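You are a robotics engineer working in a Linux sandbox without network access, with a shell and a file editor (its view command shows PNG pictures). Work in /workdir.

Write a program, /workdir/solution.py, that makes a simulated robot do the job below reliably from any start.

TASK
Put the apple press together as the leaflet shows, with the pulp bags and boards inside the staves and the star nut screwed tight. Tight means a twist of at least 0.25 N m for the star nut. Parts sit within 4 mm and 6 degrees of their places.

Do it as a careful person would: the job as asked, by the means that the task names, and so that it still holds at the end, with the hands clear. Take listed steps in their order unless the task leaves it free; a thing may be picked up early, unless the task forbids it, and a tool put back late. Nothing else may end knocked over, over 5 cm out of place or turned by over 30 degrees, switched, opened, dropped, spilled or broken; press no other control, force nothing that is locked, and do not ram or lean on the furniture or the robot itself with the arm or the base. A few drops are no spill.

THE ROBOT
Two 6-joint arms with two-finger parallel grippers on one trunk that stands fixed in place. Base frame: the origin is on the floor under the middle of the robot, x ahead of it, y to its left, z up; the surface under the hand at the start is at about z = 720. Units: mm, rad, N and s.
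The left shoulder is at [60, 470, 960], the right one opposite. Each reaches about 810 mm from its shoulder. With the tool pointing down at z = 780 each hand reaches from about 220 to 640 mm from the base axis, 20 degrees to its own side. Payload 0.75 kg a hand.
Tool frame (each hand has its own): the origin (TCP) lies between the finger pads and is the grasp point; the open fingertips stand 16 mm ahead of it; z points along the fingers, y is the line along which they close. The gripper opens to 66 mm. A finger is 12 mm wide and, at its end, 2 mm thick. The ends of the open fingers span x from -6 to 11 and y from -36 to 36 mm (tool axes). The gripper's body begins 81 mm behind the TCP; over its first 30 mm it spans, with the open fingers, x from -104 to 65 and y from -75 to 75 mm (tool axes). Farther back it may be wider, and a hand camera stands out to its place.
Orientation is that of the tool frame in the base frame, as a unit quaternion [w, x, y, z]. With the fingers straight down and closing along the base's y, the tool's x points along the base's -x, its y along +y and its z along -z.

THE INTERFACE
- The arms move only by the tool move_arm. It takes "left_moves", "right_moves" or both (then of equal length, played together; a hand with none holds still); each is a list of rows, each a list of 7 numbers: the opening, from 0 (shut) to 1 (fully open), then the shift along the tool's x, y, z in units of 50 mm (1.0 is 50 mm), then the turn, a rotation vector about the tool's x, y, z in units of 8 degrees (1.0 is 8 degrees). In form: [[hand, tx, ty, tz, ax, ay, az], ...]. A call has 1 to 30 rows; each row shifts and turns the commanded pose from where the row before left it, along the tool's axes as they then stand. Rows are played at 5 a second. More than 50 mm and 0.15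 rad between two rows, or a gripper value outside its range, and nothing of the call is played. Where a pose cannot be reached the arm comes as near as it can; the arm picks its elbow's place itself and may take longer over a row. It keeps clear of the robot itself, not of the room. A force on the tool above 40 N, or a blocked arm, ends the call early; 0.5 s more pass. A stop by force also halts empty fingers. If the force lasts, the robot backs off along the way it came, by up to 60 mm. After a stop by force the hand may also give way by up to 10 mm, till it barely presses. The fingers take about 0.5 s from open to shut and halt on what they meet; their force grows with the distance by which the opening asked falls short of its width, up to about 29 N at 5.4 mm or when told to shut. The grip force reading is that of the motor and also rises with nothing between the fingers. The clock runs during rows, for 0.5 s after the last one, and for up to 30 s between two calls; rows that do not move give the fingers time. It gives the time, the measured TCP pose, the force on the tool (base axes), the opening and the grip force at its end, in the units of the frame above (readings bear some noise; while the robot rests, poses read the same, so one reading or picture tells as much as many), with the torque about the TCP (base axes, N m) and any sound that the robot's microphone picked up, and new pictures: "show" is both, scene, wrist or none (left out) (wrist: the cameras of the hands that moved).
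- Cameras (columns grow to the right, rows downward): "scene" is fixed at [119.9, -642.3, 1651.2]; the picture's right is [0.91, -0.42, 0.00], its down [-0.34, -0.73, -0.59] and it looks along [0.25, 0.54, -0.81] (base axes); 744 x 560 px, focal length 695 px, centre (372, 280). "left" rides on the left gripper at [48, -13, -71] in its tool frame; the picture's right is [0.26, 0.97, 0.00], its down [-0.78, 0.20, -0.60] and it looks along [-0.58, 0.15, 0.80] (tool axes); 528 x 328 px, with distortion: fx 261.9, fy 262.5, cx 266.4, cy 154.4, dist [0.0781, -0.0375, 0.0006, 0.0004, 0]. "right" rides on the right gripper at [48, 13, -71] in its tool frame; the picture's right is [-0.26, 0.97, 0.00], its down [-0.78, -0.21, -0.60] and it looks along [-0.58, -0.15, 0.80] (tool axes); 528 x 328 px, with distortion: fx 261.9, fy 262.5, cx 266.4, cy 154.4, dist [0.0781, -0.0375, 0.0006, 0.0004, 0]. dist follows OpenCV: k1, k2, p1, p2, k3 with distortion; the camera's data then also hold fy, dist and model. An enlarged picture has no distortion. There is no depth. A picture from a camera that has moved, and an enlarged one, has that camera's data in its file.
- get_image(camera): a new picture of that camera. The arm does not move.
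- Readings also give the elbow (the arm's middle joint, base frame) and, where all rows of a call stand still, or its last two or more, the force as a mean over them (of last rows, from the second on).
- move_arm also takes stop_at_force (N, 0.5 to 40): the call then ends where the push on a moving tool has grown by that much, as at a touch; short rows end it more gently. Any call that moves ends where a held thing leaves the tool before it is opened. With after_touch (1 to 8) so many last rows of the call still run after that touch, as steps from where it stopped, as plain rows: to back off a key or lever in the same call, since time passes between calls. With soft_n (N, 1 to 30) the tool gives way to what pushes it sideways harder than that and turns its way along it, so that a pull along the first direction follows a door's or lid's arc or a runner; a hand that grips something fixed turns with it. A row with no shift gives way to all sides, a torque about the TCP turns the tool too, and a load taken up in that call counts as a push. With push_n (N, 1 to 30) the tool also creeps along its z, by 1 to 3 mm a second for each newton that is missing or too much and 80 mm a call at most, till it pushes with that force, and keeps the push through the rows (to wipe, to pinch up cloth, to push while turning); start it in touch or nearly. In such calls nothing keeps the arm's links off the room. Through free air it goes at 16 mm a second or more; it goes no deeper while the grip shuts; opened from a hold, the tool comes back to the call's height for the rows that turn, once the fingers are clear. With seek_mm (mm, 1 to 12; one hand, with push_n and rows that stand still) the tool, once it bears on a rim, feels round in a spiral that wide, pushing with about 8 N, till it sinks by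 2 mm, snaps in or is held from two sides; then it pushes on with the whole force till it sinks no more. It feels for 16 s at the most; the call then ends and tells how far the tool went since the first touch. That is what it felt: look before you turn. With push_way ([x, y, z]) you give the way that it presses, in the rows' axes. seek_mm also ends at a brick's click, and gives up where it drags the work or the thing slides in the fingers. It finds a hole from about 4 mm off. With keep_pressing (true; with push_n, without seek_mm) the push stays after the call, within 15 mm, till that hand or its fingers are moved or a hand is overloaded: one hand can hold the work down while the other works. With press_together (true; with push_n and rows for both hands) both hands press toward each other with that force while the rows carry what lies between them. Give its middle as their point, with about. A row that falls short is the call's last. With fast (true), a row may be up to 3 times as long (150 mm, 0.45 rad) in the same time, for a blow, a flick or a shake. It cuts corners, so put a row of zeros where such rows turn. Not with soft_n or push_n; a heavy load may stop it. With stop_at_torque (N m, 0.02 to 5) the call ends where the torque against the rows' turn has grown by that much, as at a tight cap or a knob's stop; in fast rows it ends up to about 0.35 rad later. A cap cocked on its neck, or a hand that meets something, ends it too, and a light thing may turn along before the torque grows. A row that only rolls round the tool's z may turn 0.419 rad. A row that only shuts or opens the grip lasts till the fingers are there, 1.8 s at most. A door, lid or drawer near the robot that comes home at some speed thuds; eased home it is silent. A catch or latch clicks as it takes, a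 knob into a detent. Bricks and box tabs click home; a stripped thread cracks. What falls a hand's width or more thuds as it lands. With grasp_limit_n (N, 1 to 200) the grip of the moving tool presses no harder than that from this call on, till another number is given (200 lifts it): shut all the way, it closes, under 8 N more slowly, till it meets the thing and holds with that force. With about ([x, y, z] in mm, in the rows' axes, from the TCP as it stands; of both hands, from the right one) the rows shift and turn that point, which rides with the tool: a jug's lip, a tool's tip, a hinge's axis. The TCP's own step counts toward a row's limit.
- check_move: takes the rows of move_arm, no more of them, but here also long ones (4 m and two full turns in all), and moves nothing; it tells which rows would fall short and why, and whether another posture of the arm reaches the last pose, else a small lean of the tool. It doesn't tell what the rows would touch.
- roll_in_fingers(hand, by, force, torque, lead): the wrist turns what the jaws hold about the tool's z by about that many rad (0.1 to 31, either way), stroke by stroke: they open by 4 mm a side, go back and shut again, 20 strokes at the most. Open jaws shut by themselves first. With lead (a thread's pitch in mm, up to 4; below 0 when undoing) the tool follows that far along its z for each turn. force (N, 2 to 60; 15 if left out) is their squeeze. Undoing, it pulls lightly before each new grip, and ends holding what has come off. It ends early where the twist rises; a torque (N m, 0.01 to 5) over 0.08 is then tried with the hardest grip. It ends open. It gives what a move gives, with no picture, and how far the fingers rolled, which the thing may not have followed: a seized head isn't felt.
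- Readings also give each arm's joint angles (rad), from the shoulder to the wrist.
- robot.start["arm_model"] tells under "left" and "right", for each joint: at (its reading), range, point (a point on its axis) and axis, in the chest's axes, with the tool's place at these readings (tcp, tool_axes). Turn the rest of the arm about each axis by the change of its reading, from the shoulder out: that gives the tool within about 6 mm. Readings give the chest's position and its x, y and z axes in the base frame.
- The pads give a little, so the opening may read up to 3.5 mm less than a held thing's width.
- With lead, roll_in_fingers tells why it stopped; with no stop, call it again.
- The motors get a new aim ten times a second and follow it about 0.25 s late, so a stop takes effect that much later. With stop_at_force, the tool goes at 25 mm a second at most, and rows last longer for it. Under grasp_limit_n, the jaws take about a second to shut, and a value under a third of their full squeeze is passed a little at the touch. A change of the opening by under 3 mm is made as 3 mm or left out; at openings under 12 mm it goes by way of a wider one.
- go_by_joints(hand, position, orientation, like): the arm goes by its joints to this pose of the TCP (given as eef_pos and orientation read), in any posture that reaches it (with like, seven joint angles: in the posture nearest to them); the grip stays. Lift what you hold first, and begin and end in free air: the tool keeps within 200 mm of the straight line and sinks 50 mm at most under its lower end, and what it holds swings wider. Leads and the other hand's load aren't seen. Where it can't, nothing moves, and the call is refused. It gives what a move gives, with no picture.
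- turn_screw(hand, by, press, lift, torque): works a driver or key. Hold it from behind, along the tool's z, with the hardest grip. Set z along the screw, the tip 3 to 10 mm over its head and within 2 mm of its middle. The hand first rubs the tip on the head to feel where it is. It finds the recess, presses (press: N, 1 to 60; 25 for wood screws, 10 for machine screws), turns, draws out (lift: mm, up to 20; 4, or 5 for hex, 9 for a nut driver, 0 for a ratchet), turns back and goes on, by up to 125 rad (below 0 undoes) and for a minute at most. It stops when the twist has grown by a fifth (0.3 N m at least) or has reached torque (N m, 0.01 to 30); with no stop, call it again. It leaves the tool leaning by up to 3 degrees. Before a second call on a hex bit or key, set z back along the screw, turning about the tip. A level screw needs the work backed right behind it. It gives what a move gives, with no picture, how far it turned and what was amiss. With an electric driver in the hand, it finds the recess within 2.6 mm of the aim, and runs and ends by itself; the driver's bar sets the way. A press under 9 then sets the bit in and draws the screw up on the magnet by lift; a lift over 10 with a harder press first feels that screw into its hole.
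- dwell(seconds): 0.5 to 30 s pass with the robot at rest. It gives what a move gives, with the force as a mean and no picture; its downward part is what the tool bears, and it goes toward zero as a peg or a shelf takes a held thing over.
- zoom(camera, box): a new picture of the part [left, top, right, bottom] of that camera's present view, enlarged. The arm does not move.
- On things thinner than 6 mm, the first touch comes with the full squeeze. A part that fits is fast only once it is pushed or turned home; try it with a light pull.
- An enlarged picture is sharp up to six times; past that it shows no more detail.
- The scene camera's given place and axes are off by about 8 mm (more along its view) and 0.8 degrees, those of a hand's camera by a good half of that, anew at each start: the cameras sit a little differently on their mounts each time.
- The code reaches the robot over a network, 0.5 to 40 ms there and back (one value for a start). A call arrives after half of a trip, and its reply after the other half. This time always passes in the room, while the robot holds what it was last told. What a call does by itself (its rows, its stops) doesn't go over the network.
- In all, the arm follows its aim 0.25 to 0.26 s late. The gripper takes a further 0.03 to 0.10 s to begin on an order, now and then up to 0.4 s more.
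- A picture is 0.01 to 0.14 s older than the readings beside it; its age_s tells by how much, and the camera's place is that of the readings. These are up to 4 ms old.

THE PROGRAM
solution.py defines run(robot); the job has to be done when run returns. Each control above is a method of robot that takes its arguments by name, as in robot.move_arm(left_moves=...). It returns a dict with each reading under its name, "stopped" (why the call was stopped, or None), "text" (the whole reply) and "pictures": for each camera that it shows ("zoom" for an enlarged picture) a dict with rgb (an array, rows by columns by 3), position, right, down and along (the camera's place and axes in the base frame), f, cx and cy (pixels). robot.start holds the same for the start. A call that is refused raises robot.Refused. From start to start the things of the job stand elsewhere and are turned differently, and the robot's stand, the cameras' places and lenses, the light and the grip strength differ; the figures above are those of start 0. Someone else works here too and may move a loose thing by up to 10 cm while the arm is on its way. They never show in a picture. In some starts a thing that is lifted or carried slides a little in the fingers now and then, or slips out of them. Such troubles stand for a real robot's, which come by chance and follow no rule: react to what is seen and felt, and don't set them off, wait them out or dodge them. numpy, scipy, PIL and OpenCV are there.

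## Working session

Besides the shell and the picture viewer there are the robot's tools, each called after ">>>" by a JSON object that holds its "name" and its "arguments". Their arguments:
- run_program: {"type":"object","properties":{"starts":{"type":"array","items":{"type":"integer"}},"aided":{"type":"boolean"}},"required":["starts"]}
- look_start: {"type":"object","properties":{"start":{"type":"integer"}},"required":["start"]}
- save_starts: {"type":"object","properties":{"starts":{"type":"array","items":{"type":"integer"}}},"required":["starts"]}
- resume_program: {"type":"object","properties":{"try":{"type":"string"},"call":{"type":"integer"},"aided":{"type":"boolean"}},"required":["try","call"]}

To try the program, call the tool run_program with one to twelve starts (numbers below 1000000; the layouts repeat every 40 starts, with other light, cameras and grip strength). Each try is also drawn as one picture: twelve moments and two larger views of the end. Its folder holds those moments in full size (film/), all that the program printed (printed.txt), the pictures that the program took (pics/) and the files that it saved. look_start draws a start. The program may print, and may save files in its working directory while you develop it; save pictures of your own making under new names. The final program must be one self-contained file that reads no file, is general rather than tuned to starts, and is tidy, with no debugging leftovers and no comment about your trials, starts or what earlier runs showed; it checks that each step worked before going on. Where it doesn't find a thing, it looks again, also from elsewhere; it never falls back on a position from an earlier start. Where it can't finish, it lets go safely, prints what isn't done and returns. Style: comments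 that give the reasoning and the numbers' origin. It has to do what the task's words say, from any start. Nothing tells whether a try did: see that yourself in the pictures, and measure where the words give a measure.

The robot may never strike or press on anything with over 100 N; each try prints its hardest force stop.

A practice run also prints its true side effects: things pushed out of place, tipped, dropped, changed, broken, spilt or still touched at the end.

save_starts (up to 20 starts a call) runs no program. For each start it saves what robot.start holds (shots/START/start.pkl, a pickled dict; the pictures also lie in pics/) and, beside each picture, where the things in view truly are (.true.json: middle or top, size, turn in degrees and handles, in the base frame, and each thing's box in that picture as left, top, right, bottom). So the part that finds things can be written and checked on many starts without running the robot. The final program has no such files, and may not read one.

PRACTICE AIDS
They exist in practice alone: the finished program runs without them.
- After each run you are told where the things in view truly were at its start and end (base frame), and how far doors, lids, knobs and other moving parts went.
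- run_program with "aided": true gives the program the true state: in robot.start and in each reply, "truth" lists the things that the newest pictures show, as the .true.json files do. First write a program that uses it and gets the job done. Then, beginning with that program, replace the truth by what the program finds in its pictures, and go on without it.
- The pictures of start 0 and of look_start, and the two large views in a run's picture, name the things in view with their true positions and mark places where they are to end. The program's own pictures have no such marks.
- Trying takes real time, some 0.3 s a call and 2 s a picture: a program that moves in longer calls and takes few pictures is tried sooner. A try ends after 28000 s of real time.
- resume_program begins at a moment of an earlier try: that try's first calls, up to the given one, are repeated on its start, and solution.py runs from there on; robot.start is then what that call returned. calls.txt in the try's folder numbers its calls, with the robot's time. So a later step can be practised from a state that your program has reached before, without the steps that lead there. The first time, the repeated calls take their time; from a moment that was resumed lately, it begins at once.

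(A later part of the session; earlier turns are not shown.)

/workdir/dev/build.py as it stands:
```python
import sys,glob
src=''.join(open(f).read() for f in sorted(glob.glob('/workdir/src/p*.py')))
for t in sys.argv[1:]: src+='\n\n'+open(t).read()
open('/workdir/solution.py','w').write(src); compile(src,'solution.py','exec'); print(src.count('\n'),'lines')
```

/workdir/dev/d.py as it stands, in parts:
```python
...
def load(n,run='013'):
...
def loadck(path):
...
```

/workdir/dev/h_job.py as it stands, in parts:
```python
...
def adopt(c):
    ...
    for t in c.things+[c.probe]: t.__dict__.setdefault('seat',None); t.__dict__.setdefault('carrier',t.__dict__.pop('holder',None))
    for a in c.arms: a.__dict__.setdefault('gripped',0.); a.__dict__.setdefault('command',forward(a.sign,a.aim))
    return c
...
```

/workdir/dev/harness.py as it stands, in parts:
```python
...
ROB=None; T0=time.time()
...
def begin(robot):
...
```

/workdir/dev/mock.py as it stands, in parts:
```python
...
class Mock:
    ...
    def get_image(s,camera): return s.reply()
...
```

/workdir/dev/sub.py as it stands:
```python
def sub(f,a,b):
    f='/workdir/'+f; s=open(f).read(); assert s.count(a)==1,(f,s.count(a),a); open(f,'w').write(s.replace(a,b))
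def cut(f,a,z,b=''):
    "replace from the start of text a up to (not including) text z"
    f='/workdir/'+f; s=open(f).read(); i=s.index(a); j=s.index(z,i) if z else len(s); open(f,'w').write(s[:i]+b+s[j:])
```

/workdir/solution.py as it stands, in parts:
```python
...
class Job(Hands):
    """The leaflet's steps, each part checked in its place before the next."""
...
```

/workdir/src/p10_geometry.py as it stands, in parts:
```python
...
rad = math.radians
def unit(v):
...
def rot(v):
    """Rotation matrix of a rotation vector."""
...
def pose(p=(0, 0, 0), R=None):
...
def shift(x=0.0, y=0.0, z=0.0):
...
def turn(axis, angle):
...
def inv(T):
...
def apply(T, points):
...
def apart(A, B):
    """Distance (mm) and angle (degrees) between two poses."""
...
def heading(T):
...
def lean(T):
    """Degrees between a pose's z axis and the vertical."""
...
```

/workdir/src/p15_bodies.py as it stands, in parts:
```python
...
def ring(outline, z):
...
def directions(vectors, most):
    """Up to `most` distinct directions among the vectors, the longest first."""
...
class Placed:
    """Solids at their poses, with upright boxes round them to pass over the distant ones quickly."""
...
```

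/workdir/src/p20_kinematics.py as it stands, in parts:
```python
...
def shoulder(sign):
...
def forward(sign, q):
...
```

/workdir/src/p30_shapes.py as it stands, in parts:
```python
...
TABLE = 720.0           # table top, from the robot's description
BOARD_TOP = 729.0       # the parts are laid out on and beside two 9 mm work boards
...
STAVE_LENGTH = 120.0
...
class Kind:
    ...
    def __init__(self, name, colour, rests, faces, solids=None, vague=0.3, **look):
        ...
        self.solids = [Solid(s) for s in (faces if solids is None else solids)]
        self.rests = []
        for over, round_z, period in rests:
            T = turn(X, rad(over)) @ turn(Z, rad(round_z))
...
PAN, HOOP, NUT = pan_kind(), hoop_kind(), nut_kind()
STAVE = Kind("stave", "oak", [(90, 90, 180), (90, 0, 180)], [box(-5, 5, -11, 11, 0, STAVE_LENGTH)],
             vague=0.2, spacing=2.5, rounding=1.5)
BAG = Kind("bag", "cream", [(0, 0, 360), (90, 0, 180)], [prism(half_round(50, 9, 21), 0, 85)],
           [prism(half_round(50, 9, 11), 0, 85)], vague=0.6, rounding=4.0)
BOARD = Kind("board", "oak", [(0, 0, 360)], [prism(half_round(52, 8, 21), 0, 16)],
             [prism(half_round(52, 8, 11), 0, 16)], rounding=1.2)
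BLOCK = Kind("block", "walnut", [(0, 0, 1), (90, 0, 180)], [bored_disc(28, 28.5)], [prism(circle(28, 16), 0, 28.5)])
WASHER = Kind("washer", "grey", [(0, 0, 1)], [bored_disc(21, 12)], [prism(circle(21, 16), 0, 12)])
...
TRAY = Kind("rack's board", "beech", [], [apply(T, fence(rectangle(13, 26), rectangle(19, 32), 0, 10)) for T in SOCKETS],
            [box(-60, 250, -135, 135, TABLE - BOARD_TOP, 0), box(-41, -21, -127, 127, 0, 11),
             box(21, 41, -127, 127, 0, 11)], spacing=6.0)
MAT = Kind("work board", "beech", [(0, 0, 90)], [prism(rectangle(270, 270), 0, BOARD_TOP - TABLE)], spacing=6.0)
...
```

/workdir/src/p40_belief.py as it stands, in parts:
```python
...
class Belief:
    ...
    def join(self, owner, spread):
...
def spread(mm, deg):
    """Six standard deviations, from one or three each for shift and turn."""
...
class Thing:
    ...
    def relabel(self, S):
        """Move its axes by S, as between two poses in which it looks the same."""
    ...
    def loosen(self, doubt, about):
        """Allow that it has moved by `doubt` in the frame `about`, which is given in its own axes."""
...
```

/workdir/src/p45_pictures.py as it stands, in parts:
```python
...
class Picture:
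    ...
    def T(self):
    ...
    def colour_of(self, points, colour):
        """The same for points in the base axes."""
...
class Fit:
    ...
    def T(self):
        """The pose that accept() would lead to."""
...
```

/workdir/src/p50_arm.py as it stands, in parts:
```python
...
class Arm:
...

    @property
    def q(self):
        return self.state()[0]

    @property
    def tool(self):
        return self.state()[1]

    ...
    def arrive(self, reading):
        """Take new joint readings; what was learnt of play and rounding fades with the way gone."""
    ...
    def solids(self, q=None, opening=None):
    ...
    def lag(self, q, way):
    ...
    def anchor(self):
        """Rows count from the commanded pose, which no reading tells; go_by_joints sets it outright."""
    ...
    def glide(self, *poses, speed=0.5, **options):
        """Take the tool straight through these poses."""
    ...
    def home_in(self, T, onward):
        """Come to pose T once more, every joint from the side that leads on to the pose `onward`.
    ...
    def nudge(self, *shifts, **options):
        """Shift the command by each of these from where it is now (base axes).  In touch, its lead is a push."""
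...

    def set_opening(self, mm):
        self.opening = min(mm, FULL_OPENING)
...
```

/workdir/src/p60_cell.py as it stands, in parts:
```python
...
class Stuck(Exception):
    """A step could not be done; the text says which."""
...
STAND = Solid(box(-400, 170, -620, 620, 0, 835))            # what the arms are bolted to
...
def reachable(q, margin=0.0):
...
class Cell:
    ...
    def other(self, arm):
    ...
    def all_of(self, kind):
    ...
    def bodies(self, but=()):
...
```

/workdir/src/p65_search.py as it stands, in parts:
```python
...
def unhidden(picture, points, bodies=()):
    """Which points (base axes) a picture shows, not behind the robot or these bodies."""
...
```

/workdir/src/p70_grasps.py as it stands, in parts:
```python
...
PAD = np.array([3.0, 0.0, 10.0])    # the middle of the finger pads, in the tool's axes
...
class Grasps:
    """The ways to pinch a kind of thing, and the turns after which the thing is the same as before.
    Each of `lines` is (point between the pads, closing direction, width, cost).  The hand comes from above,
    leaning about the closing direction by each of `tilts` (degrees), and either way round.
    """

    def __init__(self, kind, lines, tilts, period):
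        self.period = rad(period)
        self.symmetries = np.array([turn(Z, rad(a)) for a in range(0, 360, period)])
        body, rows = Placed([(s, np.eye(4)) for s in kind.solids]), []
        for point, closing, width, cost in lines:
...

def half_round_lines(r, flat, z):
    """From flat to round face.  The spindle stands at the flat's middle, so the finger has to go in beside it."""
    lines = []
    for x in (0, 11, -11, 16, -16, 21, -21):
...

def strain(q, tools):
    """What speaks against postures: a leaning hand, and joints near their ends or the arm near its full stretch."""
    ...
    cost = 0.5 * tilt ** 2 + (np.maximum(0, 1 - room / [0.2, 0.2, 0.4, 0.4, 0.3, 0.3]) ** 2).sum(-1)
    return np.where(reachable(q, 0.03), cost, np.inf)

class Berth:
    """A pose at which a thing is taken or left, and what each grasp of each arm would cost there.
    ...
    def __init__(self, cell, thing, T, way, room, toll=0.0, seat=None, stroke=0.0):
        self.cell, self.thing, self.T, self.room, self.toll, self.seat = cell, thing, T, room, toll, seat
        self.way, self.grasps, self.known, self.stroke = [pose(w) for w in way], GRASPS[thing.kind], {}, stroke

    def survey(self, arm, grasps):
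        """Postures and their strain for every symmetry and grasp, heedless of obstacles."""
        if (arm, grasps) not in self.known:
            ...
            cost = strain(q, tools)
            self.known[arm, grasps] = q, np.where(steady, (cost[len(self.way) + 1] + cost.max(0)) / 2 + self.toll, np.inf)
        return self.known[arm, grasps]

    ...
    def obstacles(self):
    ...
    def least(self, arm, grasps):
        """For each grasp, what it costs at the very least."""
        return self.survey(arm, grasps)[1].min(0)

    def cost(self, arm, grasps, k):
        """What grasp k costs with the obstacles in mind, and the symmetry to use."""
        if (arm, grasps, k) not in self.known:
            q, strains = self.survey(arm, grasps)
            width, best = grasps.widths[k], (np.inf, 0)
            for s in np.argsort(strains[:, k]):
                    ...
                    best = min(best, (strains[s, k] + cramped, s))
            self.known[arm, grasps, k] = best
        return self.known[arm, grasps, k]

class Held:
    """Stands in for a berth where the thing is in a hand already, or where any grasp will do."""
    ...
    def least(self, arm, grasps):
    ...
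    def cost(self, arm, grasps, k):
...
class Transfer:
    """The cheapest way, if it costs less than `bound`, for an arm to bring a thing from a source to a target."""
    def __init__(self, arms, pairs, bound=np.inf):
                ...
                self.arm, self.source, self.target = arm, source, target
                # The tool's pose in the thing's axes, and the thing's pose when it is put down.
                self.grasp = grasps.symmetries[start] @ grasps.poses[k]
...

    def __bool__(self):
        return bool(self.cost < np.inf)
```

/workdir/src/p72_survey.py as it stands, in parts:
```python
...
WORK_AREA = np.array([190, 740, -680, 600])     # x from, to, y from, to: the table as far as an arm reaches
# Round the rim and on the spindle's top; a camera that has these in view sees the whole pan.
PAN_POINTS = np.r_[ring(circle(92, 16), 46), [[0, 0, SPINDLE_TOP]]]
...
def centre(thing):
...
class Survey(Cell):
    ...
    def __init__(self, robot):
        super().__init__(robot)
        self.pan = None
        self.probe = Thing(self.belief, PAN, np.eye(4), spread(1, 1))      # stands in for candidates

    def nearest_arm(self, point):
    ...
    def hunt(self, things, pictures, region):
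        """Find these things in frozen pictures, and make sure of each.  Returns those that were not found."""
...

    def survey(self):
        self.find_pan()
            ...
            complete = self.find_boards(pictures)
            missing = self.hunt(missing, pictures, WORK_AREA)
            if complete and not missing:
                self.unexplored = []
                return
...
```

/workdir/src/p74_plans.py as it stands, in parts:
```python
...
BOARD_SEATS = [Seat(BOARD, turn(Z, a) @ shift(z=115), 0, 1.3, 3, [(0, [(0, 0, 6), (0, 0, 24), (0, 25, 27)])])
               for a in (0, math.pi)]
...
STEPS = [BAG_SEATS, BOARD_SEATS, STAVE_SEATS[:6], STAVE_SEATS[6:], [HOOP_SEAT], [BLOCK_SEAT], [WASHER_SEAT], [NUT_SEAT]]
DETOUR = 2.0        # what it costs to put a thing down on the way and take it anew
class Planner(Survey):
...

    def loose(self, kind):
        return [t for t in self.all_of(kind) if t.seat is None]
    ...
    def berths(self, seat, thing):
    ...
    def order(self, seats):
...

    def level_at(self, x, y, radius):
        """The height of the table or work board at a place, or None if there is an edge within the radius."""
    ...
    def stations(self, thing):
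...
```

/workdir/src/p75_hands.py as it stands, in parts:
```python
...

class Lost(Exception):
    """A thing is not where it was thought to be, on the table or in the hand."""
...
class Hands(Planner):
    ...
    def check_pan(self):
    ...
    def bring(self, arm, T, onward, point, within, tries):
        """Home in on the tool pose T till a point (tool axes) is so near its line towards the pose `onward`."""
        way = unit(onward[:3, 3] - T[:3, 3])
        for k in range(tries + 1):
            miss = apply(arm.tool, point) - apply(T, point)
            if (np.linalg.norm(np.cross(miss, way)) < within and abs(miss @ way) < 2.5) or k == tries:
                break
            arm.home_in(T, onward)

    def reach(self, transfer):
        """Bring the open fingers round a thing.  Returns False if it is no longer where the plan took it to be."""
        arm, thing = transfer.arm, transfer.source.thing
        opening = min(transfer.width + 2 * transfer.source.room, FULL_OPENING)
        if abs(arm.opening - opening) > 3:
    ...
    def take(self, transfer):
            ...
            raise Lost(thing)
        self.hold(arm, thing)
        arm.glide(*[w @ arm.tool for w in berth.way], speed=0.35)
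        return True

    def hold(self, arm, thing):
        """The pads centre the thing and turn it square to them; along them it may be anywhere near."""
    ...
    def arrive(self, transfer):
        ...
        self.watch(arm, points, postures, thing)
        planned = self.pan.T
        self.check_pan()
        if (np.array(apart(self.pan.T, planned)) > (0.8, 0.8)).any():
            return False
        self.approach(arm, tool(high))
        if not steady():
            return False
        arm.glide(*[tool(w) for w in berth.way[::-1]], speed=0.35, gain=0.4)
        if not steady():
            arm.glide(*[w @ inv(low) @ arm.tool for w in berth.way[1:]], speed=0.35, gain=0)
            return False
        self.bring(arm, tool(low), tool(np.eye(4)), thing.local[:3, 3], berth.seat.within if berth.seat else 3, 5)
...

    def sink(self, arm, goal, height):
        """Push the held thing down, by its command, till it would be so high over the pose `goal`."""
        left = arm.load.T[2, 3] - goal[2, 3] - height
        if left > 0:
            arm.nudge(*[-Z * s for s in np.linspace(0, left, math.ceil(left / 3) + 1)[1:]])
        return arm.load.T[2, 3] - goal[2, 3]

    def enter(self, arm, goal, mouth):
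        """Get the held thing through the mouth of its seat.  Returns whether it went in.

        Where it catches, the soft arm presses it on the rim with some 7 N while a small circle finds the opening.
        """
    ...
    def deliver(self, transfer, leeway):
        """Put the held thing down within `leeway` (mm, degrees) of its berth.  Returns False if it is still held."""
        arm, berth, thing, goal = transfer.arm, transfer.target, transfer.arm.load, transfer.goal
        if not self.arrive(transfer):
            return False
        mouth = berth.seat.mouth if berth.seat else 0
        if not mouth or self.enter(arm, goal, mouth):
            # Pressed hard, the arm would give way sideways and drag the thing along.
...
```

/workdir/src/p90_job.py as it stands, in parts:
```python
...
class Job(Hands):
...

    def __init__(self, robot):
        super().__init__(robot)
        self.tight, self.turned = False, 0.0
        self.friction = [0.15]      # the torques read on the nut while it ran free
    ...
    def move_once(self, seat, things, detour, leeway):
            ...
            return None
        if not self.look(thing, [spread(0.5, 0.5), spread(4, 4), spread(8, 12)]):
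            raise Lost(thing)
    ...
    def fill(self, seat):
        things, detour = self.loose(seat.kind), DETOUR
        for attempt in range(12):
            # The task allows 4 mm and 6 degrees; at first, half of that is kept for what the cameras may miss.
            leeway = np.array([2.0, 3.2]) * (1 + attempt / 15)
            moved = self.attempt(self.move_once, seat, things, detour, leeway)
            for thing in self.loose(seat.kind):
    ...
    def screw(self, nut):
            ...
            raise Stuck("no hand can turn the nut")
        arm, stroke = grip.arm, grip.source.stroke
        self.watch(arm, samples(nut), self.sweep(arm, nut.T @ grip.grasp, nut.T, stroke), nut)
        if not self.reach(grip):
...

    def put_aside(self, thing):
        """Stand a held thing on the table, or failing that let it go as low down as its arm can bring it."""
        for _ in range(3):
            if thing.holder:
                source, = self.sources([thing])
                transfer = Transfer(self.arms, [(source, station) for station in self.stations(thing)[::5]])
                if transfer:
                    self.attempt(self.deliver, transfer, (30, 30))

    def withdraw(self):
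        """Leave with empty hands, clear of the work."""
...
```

View /tmp/v.png

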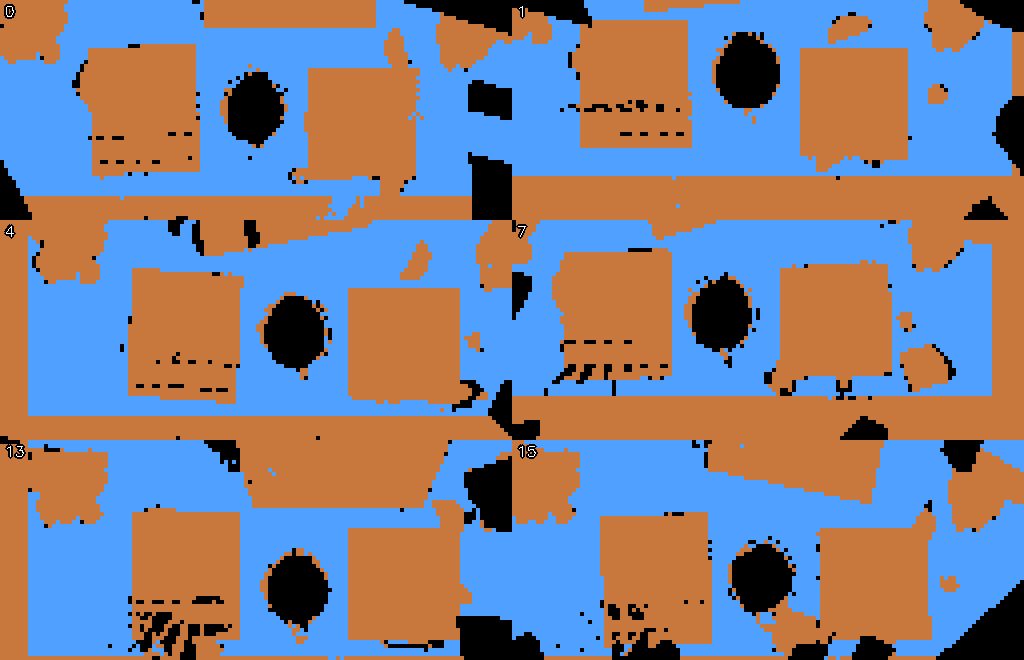

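```bash
cd /workdir; cat > /tmp/e.py <<'E'
exec(open('/workdir/dev/sub.py').read())
f='src/p30_shapes.py'
cut(f,'''        self.rests = []
''','''

def half_round''','''        self.rests = [(self.resting(turn(X, rad(over)) @ turn(Z, rad(round_z))), rad(period))
                      for over, round_z, period in rests]

    def resting(self, T):
        """The pose T, shifted so that the thing stands on the origin."""
        x, y, _ = apply(T, self.mesh.middle)
        return shift(-x, -y, -apply(T, self.mesh.corners)[:, 2].min()) @ T
''')
f='src/p50_arm.py'
sub(f,'''    def set_opening(self, mm):''','''    @property
    def lead(self):
        """How far (mm) the command lies below the one that would hold the tool where it is in free air."""
        free = self.reading + self.lag(self.reading, self.way)
        return forward(self.sign, free)[2, 3] - forward(self.sign, self.aim)[2, 3]

    def set_opening(self, mm):''')
f='src/p70_grasps.py'
sub(f,'''    leaning about the closing direction by each of `tilts` (degrees), and either way round.
    """

    def __init__(self, kind, lines, tilts, period):
        self.period = rad(period)
        self.symmetries = np.array([turn(Z, rad(a)) for a in range(0, 360, period)])
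''','''    leaning about the closing direction by each of `tilts` (degrees), and either way round.  The thing is the same
    after each turn by `period` degrees and, if it is `reversible`, upside down.
    """

    def __init__(self, kind, lines, tilts, period, reversible=False):
        self.period = rad(period)
        ends = [np.eye(4)] + [shift(z=2 * kind.mesh.middle[2]) @ turn(Y, math.pi)] * reversible
        self.symmetries = np.array([turn(Z, rad(a)) @ end for end in ends for a in range(0, 360, period)])
''')
cut(f,'def half_round_lines','def strain','''def half_round_lines(r, flat, z, cost=0.0):
    """From flat to round face.  The spindle stands at the flat's middle, so the finger has to go in beside it."""
    lines = []
    for x in (0, 11, -11, 16, -16, 21, -21):
        top = math.sqrt(r * r - max(abs(x) - 3, 0) ** 2)
        lines.append(((x, (top + flat) / 2, z), Y, top - flat, cost + abs(x) / 20))
    return lines


def slanting_lines(r, flat, z):
    """Along a radius, askew to the flat face.  They hold less well, but the hand can lean in other directions."""
    lines = []
    for degrees in (12, -12, 22, -22, 32, -32):
        closing, near = rot(Z * rad(degrees)) @ Y, flat / math.cos(rad(degrees)) - 5 * abs(math.tan(rad(degrees)))
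        lines.append((closing * (r + near) / 2 + Z * z, closing, r - near, 1.5 + abs(degrees) / 8))
    return lines


TILTS = range(-80, 81, 8)
STAVE_TOP = STAVE_LENGTH - 8
GRASPS = {
    # The lines off the stave's middle are for one that lies: they keep the fingertips off the table.
    STAVE: Grasps(STAVE, [((0, 0, STAVE_TOP), X, 10, 0), ((0, 0, STAVE_TOP), Y, 22, 0.8),
                          ((4, 0, STAVE_TOP), Y, 22, 1.6), ((-4, 0, STAVE_TOP), Y, 22, 1.6)], TILTS, 180, True),
    BAG: Grasps(BAG, half_round_lines(50, 9, 76) + slanting_lines(50, 9, 76), TILTS, 360, True),
    BOARD: Grasps(BOARD, half_round_lines(52, 8, 10.5) + half_round_lines(52, 8, 12.5, 0.7)
                  + slanting_lines(52, 8, 10.5), TILTS, 360, True),
    BLOCK: Grasps(BLOCK, [((0, 0, 21), X, 56, 0)], TILTS, 15, True),
    WASHER: Grasps(WASHER, [((0, 0, 8.5), X, 42, 0)], TILTS, 15),
    NUT: Grasps(NUT, [((0, 0, 22), Y, 49, 0), ((0, 0, 22), X, 56, 0.6)], range(-176, 181, 8), 60),
    HOOP: Grasps(HOOP, [((66, 0, 35), X, 7, 0)], TILTS, 180)}


''')
sub(f,"    return np.where(reachable(q, 0.03), cost, np.inf)","    return np.where(reachable(q, 0.03) & (tilt < rad(88)), cost, np.inf)")
sub(f,'''        self.way, self.grasps, self.known, self.stroke = [pose(w) for w in way], GRASPS[thing.kind], {}, stroke
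''','''        self.way, self.grasps, self.known, self.stroke = [pose(w) for w in way], GRASPS[thing.kind], {}, stroke
        self.landmark = cell.pan.T
''')
sub(f,'''            self.known[arm, grasps] = q, np.where(steady, (cost[len(self.way) + 1] + cost.max(0)) / 2 + self.toll, np.inf)
''','''            cost = (cost[len(self.way) + 1] + cost.max(0)) / 2 + self.toll
            self.known[arm, grasps] = q, np.where(steady, cost, np.inf)
''')
cut(f,'''                # The tool's pose in the thing's axes, and''','''    def __bool__''','''                self.symmetry, self.grasp = grasps.symmetries[start], grasps.poses[k]
                self.goal = target.T @ grasps.symmetries[end]

    def chosen(self):
        """Turn the thing's axes so that `grasp` is the tool's pose in them, and `goal` theirs at the end."""
        self.source.thing.relabel(self.symmetry)
        return self

''')
f='src/p72_survey.py'
sub(f,'''# Round the rim and on''','''TILE = 10.0             # the table is mapped in squares of this size
TILES = np.stack(np.meshgrid(np.arange(*WORK_AREA[:2], TILE), np.arange(*WORK_AREA[2:], TILE), TABLE, indexing="ij"), 3)
# Round the rim and on''')
sub(f,'''        self.pan = None
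''','''        self.pan = None
        self.bare = np.zeros(TILES.shape[:2])       # above 0 where the table was seen with nothing on it
''')
sub(f,'''    def survey(self):''','''    def map_table(self, pictures):
        """Its edges differ from start to start, and there are cloths and other things on it."""
        places = TILES.reshape(-1, 3)
        for picture in pictures:
            votes = unhidden(picture, places, self.bodies()) * (picture.colour_of(places, "blue") - 0.5)
            self.bare += votes.reshape(self.bare.shape)

    def level_under(self, points):
        """The height of a work board or of the bare table, if all these points lie over the one or the other."""
        for board in self.all_of(MAT) + self.all_of(TRAY):
            corners, at = board.kind.solids[0].corners[:, :2], apply(inv(board.T), points)[:, :2]
            if ((at > corners.min(0)) & (at < corners.max(0))).all():
                return BOARD_TOP
        tiles = np.round((points - TILES[0, 0])[:, :2] / TILE).astype(int)
        if ((tiles >= 0) & (tiles < self.bare.shape)).all() and (self.bare[tuple(tiles.T)] > 0).all():
            return TABLE
        return None

    def survey(self):''')
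sub(f,'''            missing = self.hunt(missing, pictures, WORK_AREA)
''','''            missing = self.hunt(missing, pictures, WORK_AREA)
            self.map_table(pictures)
''')
f='src/p74_plans.py'
cut(f,'''    def __init__(self, robot):
        super().__init__(robot)
        self.shunned''','    def loose')
cut(f,'    def level_at(',None,'''    def stations(self, thing, rest, count):
        """Up to so many berths, drawn at random round the pan, at which a thing can be left in the pose `rest`."""
        others = Placed([s for t in self.things if t is not thing and not t.holder
                         for s in t.solids()[t.kind in (MAT, TRAY):]] + [(STAND, np.eye(4))])
        half = np.abs(apply(rest, thing.kind.mesh.corners)).max(0)[:2] + 6
        footprint = ring(np.mgrid[-1:1:7j, -1:1:5j].reshape(2, -1).T * half, 0)
        for _ in range(30 * count):
            x, y = self.random.normal((self.pan.T[0, 3] - 60, self.pan.T[1, 3] / 2), (100, 190))
            place = shift(x, y) @ turn(Z, self.random.uniform(-math.pi, math.pi))
            level = self.level_under(apply(shift(z=TABLE) @ place, footprint))
            gap = Placed(thing.solids(shift(z=level) @ place @ rest)).gap(others, 45) if level else 0
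            if gap > 12 and count:
                count -= 1
                yield Berth(self, thing, shift(z=level) @ place @ rest, [(0, 0, 6), (0, 0, 36)], 6, (45 - gap) / 60)

    def park(self, source, rests):
        """A transfer to any station, in the first of these poses for which there is one."""
        for rest in rests:
            transfer = Transfer(self.arms, [(source, station) for station in self.stations(source.thing, rest, 80)])
            if transfer:
                return transfer.chosen()
        raise Stuck(f"no way was found to move a {source.thing.kind.name}")

    def plan(self, seat, things, detour=DETOUR):
        """The first transfer on the cheapest way of one of these things to a seat, directly or by a station."""
        sources, targets = self.sources(things), self.berths(seat, things[0])
        best = Transfer(self.arms, [(s, t) for s in sources for t in targets])
        if best.cost < detour + 0.5:
            return best.chosen()
        total, rests = best.cost, [rest for rest, _ in seat.kind.rests]
        taking = {s: Transfer(self.arms, [(s, Held(s.thing, s.grasps))]).cost for s in sources}
        source = min(sources, key=taking.get)
        for n, station in enumerate(self.stations(source.thing, rests[0], 900)):
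            if total <= taking[source] + detour or (n >= 200 and total < np.inf):
                break
            first = Transfer(self.arms, [(source, station)], total - detour)
            if first:
                second = Transfer(self.arms, [(station, t) for t in targets], total - detour - first.cost)
                if second:
                    best, total = first, first.cost + second.cost + detour
        # If one stop will not do, the thing is moved anyhow, and upright if it can be: from there it may.
        return best.chosen() if best else self.park(source, rests)
''')
f='src/p75_hands.py'
sub(f,'''class Lost(Exception):''','''PRESS = 16.0        # mm by which a command may lead a thing that is held up; the soft arm then presses with 10 to 20 N


class Lost(Exception):''')
sub(f,'''        """Home in on the tool pose T till a point (tool axes) is so near its line towards the pose `onward`."""
        way = unit(onward[:3, 3] - T[:3, 3])
        for k in range(tries + 1):
            miss = apply(arm.tool, point) - apply(T, point)
            if (np.linalg.norm(np.cross(miss, way)) < within and abs(miss @ way) < 2.5) or k == tries:
                break
            arm.home_in(T, onward)
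''','''        """Home in on the tool pose T till a point (tool axes) is so near its line towards the pose `onward`.

        Returns how near it came.
        """
        way = unit(onward[:3, 3] - T[:3, 3])
        for k in range(tries + 1):
            miss = apply(arm.tool, point) - apply(T, point)
            aside = np.linalg.norm(np.cross(miss, way))
            if (aside < within * (1 + 0.25 * max(k - 3, 0)) and abs(miss @ way) < 2.5) or k == tries:
                return aside
            arm.home_in(T, onward)
''')
sub(f,'''        self.hold(arm, thing)
''','''        self.hold(arm, thing)
        # Pinched askew, it may or may not turn square to the pads.
        askew = math.degrees(math.acos(np.abs(transfer.grasp[:3, 1]).max()))
        thing.loosen(spread(0, (0, 0, 0.6 * askew)), pose(apply(transfer.grasp, PAD)))
''')
sub(f,'''        planned = self.pan.T
        self.check_pan()
        if (np.array(apart(self.pan.T, planned)) > (0.8, 0.8)).any():
            return False
''','''        self.check_pan()
        if (np.array(apart(self.pan.T, berth.landmark)) > (5, 4)).any():
            return False
        if berth.seat:
            transfer.goal = self.pan.T @ inv(berth.landmark) @ transfer.goal
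''')
sub(f,'''        if not steady():
            arm.glide(*[w @ inv(low) @ arm.tool for w in berth.way[1:]], speed=0.35, gain=0)
            return False
        self.bring(arm, tool(low), tool(np.eye(4)), thing.local[:3, 3], berth.seat.within if berth.seat else 3, 5)
        return True
''','''        within = berth.seat.within if berth.seat else 3
        if steady() and self.bring(arm, tool(low), tool(np.eye(4)), thing.local[:3, 3], within, 6) < within + 1.2:
            return True
        arm.glide(*[w @ inv(low) @ arm.tool for w in berth.way[1:]], speed=0.35, gain=0)
        return False
''')
cut(f,'    def sink(','    def enter(','''    def sink(self, arm, goal, height):
        """Push the held thing down, by its command, till it would be so high over the pose `goal` or is held up."""
        while True:
            left = arm.load.T[2, 3] - goal[2, 3] - height
            step = min(left, PRESS - arm.lead)
            if step > 1:
                arm.nudge(*[-Z * s for s in np.linspace(0, step, math.ceil(step / 3) + 1)[1:]])
            if step <= 1 or step == left:
                return arm.load.T[2, 3] - goal[2, 3]

''')
sub(f,'''        arm, berth, thing, goal = transfer.arm, transfer.target, transfer.arm.load, transfer.goal
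        if not self.arrive(transfer):
            return False
''','''        if not self.arrive(transfer):
            return False
        arm, berth, thing, goal = transfer.arm, transfer.target, transfer.arm.load, transfer.goal
''')
f='src/p90_job.py'
sub(f,"[spread(0.5, 0.5), spread(4, 4), spread(8, 12)]","[spread(0.5, 0.5), spread((4, 4, 1), (2, 2, 5)), spread((8, 8, 2), 10)]")
sub(f,'''        for attempt in range(12):
            # The task allows 4 mm and 6 degrees; at first, half of that is kept for what the cameras may miss.
            leeway = np.array([2.0, 3.2]) * (1 + attempt / 15)
''','''        for attempt in range(25):
            # The task allows 4 mm and 6 degrees.  Some of that is kept for what the cameras may miss, and a
            # board has to leave room for the staves as well.
            leeway = np.minimum(np.array((2.0, 3.2) if seat.kind is BOARD else (2.8, 4.0)) + attempt / 12, (3.2, 4.8))
''')
sub(f,"        arm, stroke = grip.arm, grip.source.stroke\n","        arm, stroke = grip.chosen().arm, grip.source.stroke\n")
cut(f,'    def put_aside(','    def withdraw','''    def put_aside(self, thing):
        """Stand or lay a held thing on the table; failing that, set it down on the table just as it is held."""
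        rests = [rest for rest, _ in thing.kind.rests]
        for _ in range(6):
            if thing.holder:
                source, = self.sources([thing])
                self.attempt(self.deliver, self.park(source, rests + [thing.kind.resting(thing.T)]), (30, 30))

''')
E
python /tmp/e.py; cat > /tmp/a.py <<'E'
exec(open('/workdir/dev/d.py').read())
exec(open('/workdir/dev/h_job.py').read().split('def adopt(c):')[1].split('_lg=')[0].join(['def adopt(c):','']))
def prep(p,front):
    c=adopt(loadck('/workdir/runs/'+p))
    for a in c.arms: a.both=c.arms
    c.bare=(TILES[:,:,0,0]>front)*1.
    for b in c.all_of(MAT)+c.all_of(TRAY):
        k=b.kind.solids[0].corners[:,:2]; at=apply(inv(b.T),TILES.reshape(-1,3))[:,:2]; c.bare[((at>k.min(0)-5)&(at<k.max(0)+5)).all(1).reshape(c.bare.shape)]=-1
    return c
def tell(c,kind):
    seats=c.order(c.open_seats([s for st in STEPS for s in st if s.kind is kind]))
    for th in c.loose(kind):
        t=time.time()
        try:
            r=c.plan(seats[0],[th]); print(centre(th),r.arm.name,'->',r.target.seat is not None,r.goal[:3,3],'cost %.2f tilt %.0f'%(r.cost,180-lean(r.grasp)),'closing',r.grasp[:3,1],'%.1fs'%(time.time()-t))
        except Stuck as e: print(centre(th),e,'%.1fs'%(time.time()-t))
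if __name__=='__main__':
  for p,front in(('039_start9/ck_251.pkl',280),('039_start14/ck_204.pkl',250),('024_start1/ck_99.pkl',300),('024_start6/ck_101.pkl',300)):
    c=prep(p,front); print(p,c.pan.T[:2,3]); tell(c,BOARD)
E
cp /tmp/a.py dev/pl.py; python dev/pl.py
```

```text
039_start9/ck_251.pkl [462.56 115.4 ]
[ 628.03 -249.75  728.28] right -> False [ 311.77 -114.47  729.  ] cost 0.60 tilt 16 closing [0. 1. 0.] 4.0s
[ 536.07 -142.13  736.82] right -> False [309.31 -83.66 729.  ] cost 0.66 tilt 8 closing [0. 1. 0.] 4.2s
039_start14/ck_204.pkl [452.72   6.25]
[ 547.41 -296.5   736.41] right -> False [ 496.91 -199.93  729.  ] cost 3.45 tilt 0 closing [-0. -1. -0.] 25.8s
024_start1/ck_99.pkl [532.16   1.8 ]
[ 655.51 -243.23  728.48] no way was found to move a board 1.3s
[ 564.88 -199.75  737.  ] right -> False [306.27 -60.76 720.  ] cost 0.81 tilt 0 closing [0. 1. 0.] 6.5s
024_start6/ck_101.pkl [521.28  65.61]
[ 672.02 -126.13  737.09] no way was found to move a board 1.3s
[ 712.03 -272.89  735.94] no way was found to move a board 1.3s
```

```bash
cd /workdir; cat > /tmp/a.py <<'E'
__name__='x'; exec(open('/workdir/dev/pl.py').read())
for p,front in(('024_start1/ck_99.pkl',300),('024_start6/ck_101.pkl',300)):
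    c=prep(p,front); arm=c.arms[1]
    for th in c.loose(BOARD):
        T=th.T; m=centre(th); d=m-shoulder(1); print(p,m,'dist %.0f'%np.hypot(*d[:2]),'reach dir %.0f'%math.degrees(math.atan2(d[1],d[0])),'yaw %.0f lean %.1f'%(math.degrees(heading(T)),lean(T)))
        out=[]
        for a in range(-90,91,15):
            th.local=pose(m)@turn(Z,rad(a))@pose(-m)@T; s=c.sources([th])[0]; out.append('%d:%.1f/%.1f'%(a,(s.least(arm,s.grasps)+s.grasps.costs).min(),Transfer([arm],[(s,Held(th,s.grasps))]).cost))
        print(' '.join(out)); th.local=T
c=prep('039_start14/ck_204.pkl',250); th=c.loose(BOARD)[0]
for seat in c.open_seats(BOARD_SEATS):
    B=c.berths(seat,th); print('seat',round(math.degrees(heading(c.pan.T@seat.local))),len(B),[(a.name,'%.2f'%Transfer([a],[(Held(th,b.grasps),b) for b in B]).cost) for a in c.arms])
print([(t.kind.name,centre(t),lean(t.T)) for t in c.things if t.seat])
E
python /tmp/a.py
```

```text
024_start1/ck_99.pkl [ 655.51 -243.23  728.48] dist 637 reach dir 21 yaw -70 lean 0.5
-90:0.2/0.5 -75:0.2/0.6 -60:0.2/0.6 -45:0.6/0.9 -30:3.6/4.0 -15:5.1/5.5 0:inf/inf 15:5.9/6.3 30:3.7/4.1 45:0.7/1.1 60:0.3/0.6 75:0.2/0.5 90:0.2/0.5
024_start1/ck_99.pkl [ 564.88 -199.75  737.  ] dist 573 reach dir 28 yaw -91 lean 4.0
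-90:0.1/0.1 -75:0.0/0.6 -60:0.0/0.8 -45:0.0/0.8 -30:0.0/0.8 -15:0.0/0.8 0:0.0/0.7 15:0.0/0.7 30:0.1/0.7 45:0.0/0.7 60:0.0/0.7 75:0.0/0.6 90:0.0/0.0
024_start6/ck_101.pkl [ 672.02 -126.13  737.09] dist 702 reach dir 29 yaw 85 lean 0.7
-90:4.0/7.2 -75:1.2/2.4 -60:1.0/1.9 -45:1.0/3.4 -30:1.6/2.2 -15:inf/inf 0:inf/inf 15:inf/inf 30:inf/inf 45:inf/inf 60:inf/inf 75:inf/inf 90:inf/inf
024_start6/ck_101.pkl [ 712.03 -272.89  735.94] dist 681 reach dir 17 yaw 76 lean 11.2
-90:0.6/0.6 -75:0.7/0.8 -60:0.6/0.7 -45:0.7/0.8 -30:1.8/1.9 -15:6.7/6.8 0:inf/inf 15:inf/inf 30:inf/inf 45:inf/inf 60:inf/inf 75:6.5/8.0 90:2.2/2.4
seat -99 1 [('left', '1.37'), ('right', '1.13')]
[('bag', array([481.64,   1.87, 792.52]), 0.004390945330205295), ('bag', array([423.29,   9.71, 792.53]), 0.0022984658507976753), ('board', array([422.47,  11.71, 843.  ]), 0.0)]
```

```bash
cd /workdir; cat > /tmp/e.py <<'E'
exec(open('/workdir/dev/sub.py').read())
f='src/p70_grasps.py'
sub(f,'''        """Postures and their strain for every symmetry and grasp, heedless of obstacles."""''','''        """Postures and their strain for every symmetry and grasp, heedless of obstacles, and each grasp's least."""''')
sub(f,'''            cost = (cost[len(self.way) + 1] + cost.max(0)) / 2 + self.toll
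            self.known[arm, grasps] = q, np.where(steady, cost, np.inf)
''','''            cost = np.where(steady, (cost[len(self.way) + 1] + cost.max(0)) / 2 + self.toll, np.inf)
            self.known[arm, grasps] = q, cost, cost.min(0)
''')
sub(f,'''        """For each grasp, what it costs at the very least."""
        return self.survey(arm, grasps)[1].min(0)
''','''        """For each grasp, what it costs at the very least, as far as that has been worked out."""
        return self.survey(arm, grasps)[2]
''')
sub(f,"            q, strains = self.survey(arm, grasps)\n","            q, strains, least = self.survey(arm, grasps)\n")
sub(f,"            self.known[arm, grasps, k] = best\n","            self.known[arm, grasps, k], least[k] = best, best[0]\n")
f='dev/h_job.py'
sub(f,"    for a in c.arms: a.__dict__","    c.__dict__.setdefault('turned',0.); c.__dict__.setdefault('friction',[.15])\n    for a in c.arms: a.both=c.arms; a.__dict__")
E
python /tmp/e.py; python dev/pl.py; cat dev/e_lib.py | head -40; cat > dev/t_sv.py <<'E'
def run(robot):
    c=Job(begin(robot))
    for a in c.arms: a.anchor()
    c.survey()
    for t in ROB.get_image(camera='scene').get('truth') or []:
        if 'stave' not in t['name']: print(t)
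    print(ROB.n)
E
python dev/build.py dev/harness.py dev/h_job.py dev/t_sv.py
```

```text
039_start9/ck_251.pkl [462.56 115.4 ]
[ 628.03 -249.75  728.28] right -> False [ 311.77 -114.47  729.  ] cost 0.60 tilt 16 closing [0. 1. 0.] 3.3s
[ 536.07 -142.13  736.82] right -> False [309.31 -83.66 729.  ] cost 0.66 tilt 8 closing [0. 1. 0.] 3.6s
039_start14/ck_204.pkl [452.72   6.25]
[ 547.41 -296.5   736.41] right -> False [ 496.91 -199.93  729.  ] cost 3.45 tilt 0 closing [-0. -1. -0.] 3.7s
024_start1/ck_99.pkl [532.16   1.8 ]
[ 655.51 -243.23  728.48] no way was found to move a board 1.3s
[ 564.88 -199.75  737.  ] right -> False [306.27 -60.76 720.  ] cost 0.81 tilt 0 closing [0. 1. 0.] 4.5s
024_start6/ck_101.pkl [521.28  65.61]
[ 672.02 -126.13  737.09] no way was found to move a board 1.2s
[ 712.03 -272.89  735.94] no way was found to move a board 1.2s
def vec(arm,k): return np.array(arm.reply[arm.name+'_'+k])
_home=Arm.home_in
def _loghome(s,T,onward):
    d0=difference(s.tool,T); _home(s,T,onward); d=difference(s.tool,T); log('  home_in',s.name,'before',d0[:3],'after',d[:3],np.degrees(d[3:]),'counts',(s.reading-s.goal)/COUNT)
Arm.home_in=_loghome
_so=Arm.set_opening
def _logso(s,mm,**k): _so(s,mm,**k); log('  opening',mm,'->',s.width,'grip',vec(s,'finger_force'),'force',vec(s,'wrist_force'))
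Arm.set_opening=_logso
def rel(c,th,goal):
    d=difference(th.T,goal); R=goal[:3,:3]; return 'off',R.T@d[:3],np.degrees(R.T@d[3:])
def truth_of(name,near):
    r=ROB.get_image(camera='scene'); T=[t for t in r.get('truth',[]) if name in t['name']]
    pn=[t for t in r.get('truth',[]) if 'pan' in t['name']]
    if not T or not pn: return None
    P=shift(*pn[0]['centre'][:2],720)@turn(Z,rad(pn[0]['yaw']))@shift(0,11); t=min(T,key=lambda t:np.linalg.norm(apply(inv(P),t['centre'])-near))
    return apply(inv(P),t['centre']),t['yaw']-pn[0]['yaw'],t['tilt']
def hover(c,th,tr,within=.7):
    arm=tr.arm; low,high=tr.target.way; goal=tr.goal
    c.watch(arm,np.r_[samples(th,low@goal),samples(th,high@goal)],[arm.joints_for(w@goal@tr.grasp) for w in (low,high,np.eye(4))],[th])
    c.take(th,tr); log('taken width',arm.width,'expected',tr.width)
    c.go(arm,arm.joints_for(high@goal@inv(th.local))); l0=th.local
    ok=c.look(th); d=difference(th.local,l0); log('high',ok,*rel(c,th,high@goal),'in hand vs plan',difference(th.local,inv(tr.grasp))[:3],np.degrees(difference(th.local,inv(tr.grasp))[3:]))
    arm.glide(high@goal@inv(th.local),low@goal@inv(th.local)); log('low',*rel(c,th,low@goal))
    for k in range(2):
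        c.bring(arm,lambda:low@goal@inv(th.local),shift(z=-10),th.local[:3,3],within); c.look(th); log('low',*rel(c,th,low@goal))
def simple(c,things,goal,way,room,rise=45):
    best=None
    for th in things:
        src=Berth(c,th,th.T,[(0,0,rise)],6); tg=Berth(c,th,goal,way,room)
        for a in c.arms:
            t=Transfer(a,src,tg)
            if best is None or t.cost<best.cost: best=t
    log('plan',best.source.thing.kind.name,best.arm.name,best.cost,'tilt',180-lean(best.grasp),best.grasp[:3,3]); return best.source.thing,best
def lower(c,th,tr,depth,speed=.15):
    arm=tr.arm; arm.glide(shift(z=-depth)@tr.goal@inv(th.local),speed=speed,gain=0); log('lowered',depth,*rel(c,th,tr.goal),'force',vec(arm,'wrist_force'),'w',arm.width)
def finish(c,th,tr):
    c.release(tr.arm,min(66,tr.width+2*tr.target.room)); ok=c.look(th); log('placed',ok,*rel(c,th,tr.goal),'truth',truth_of(th.kind.name,apply(inv(c.pan.T),centre(th)))); th.seated=True
2659 lines
```

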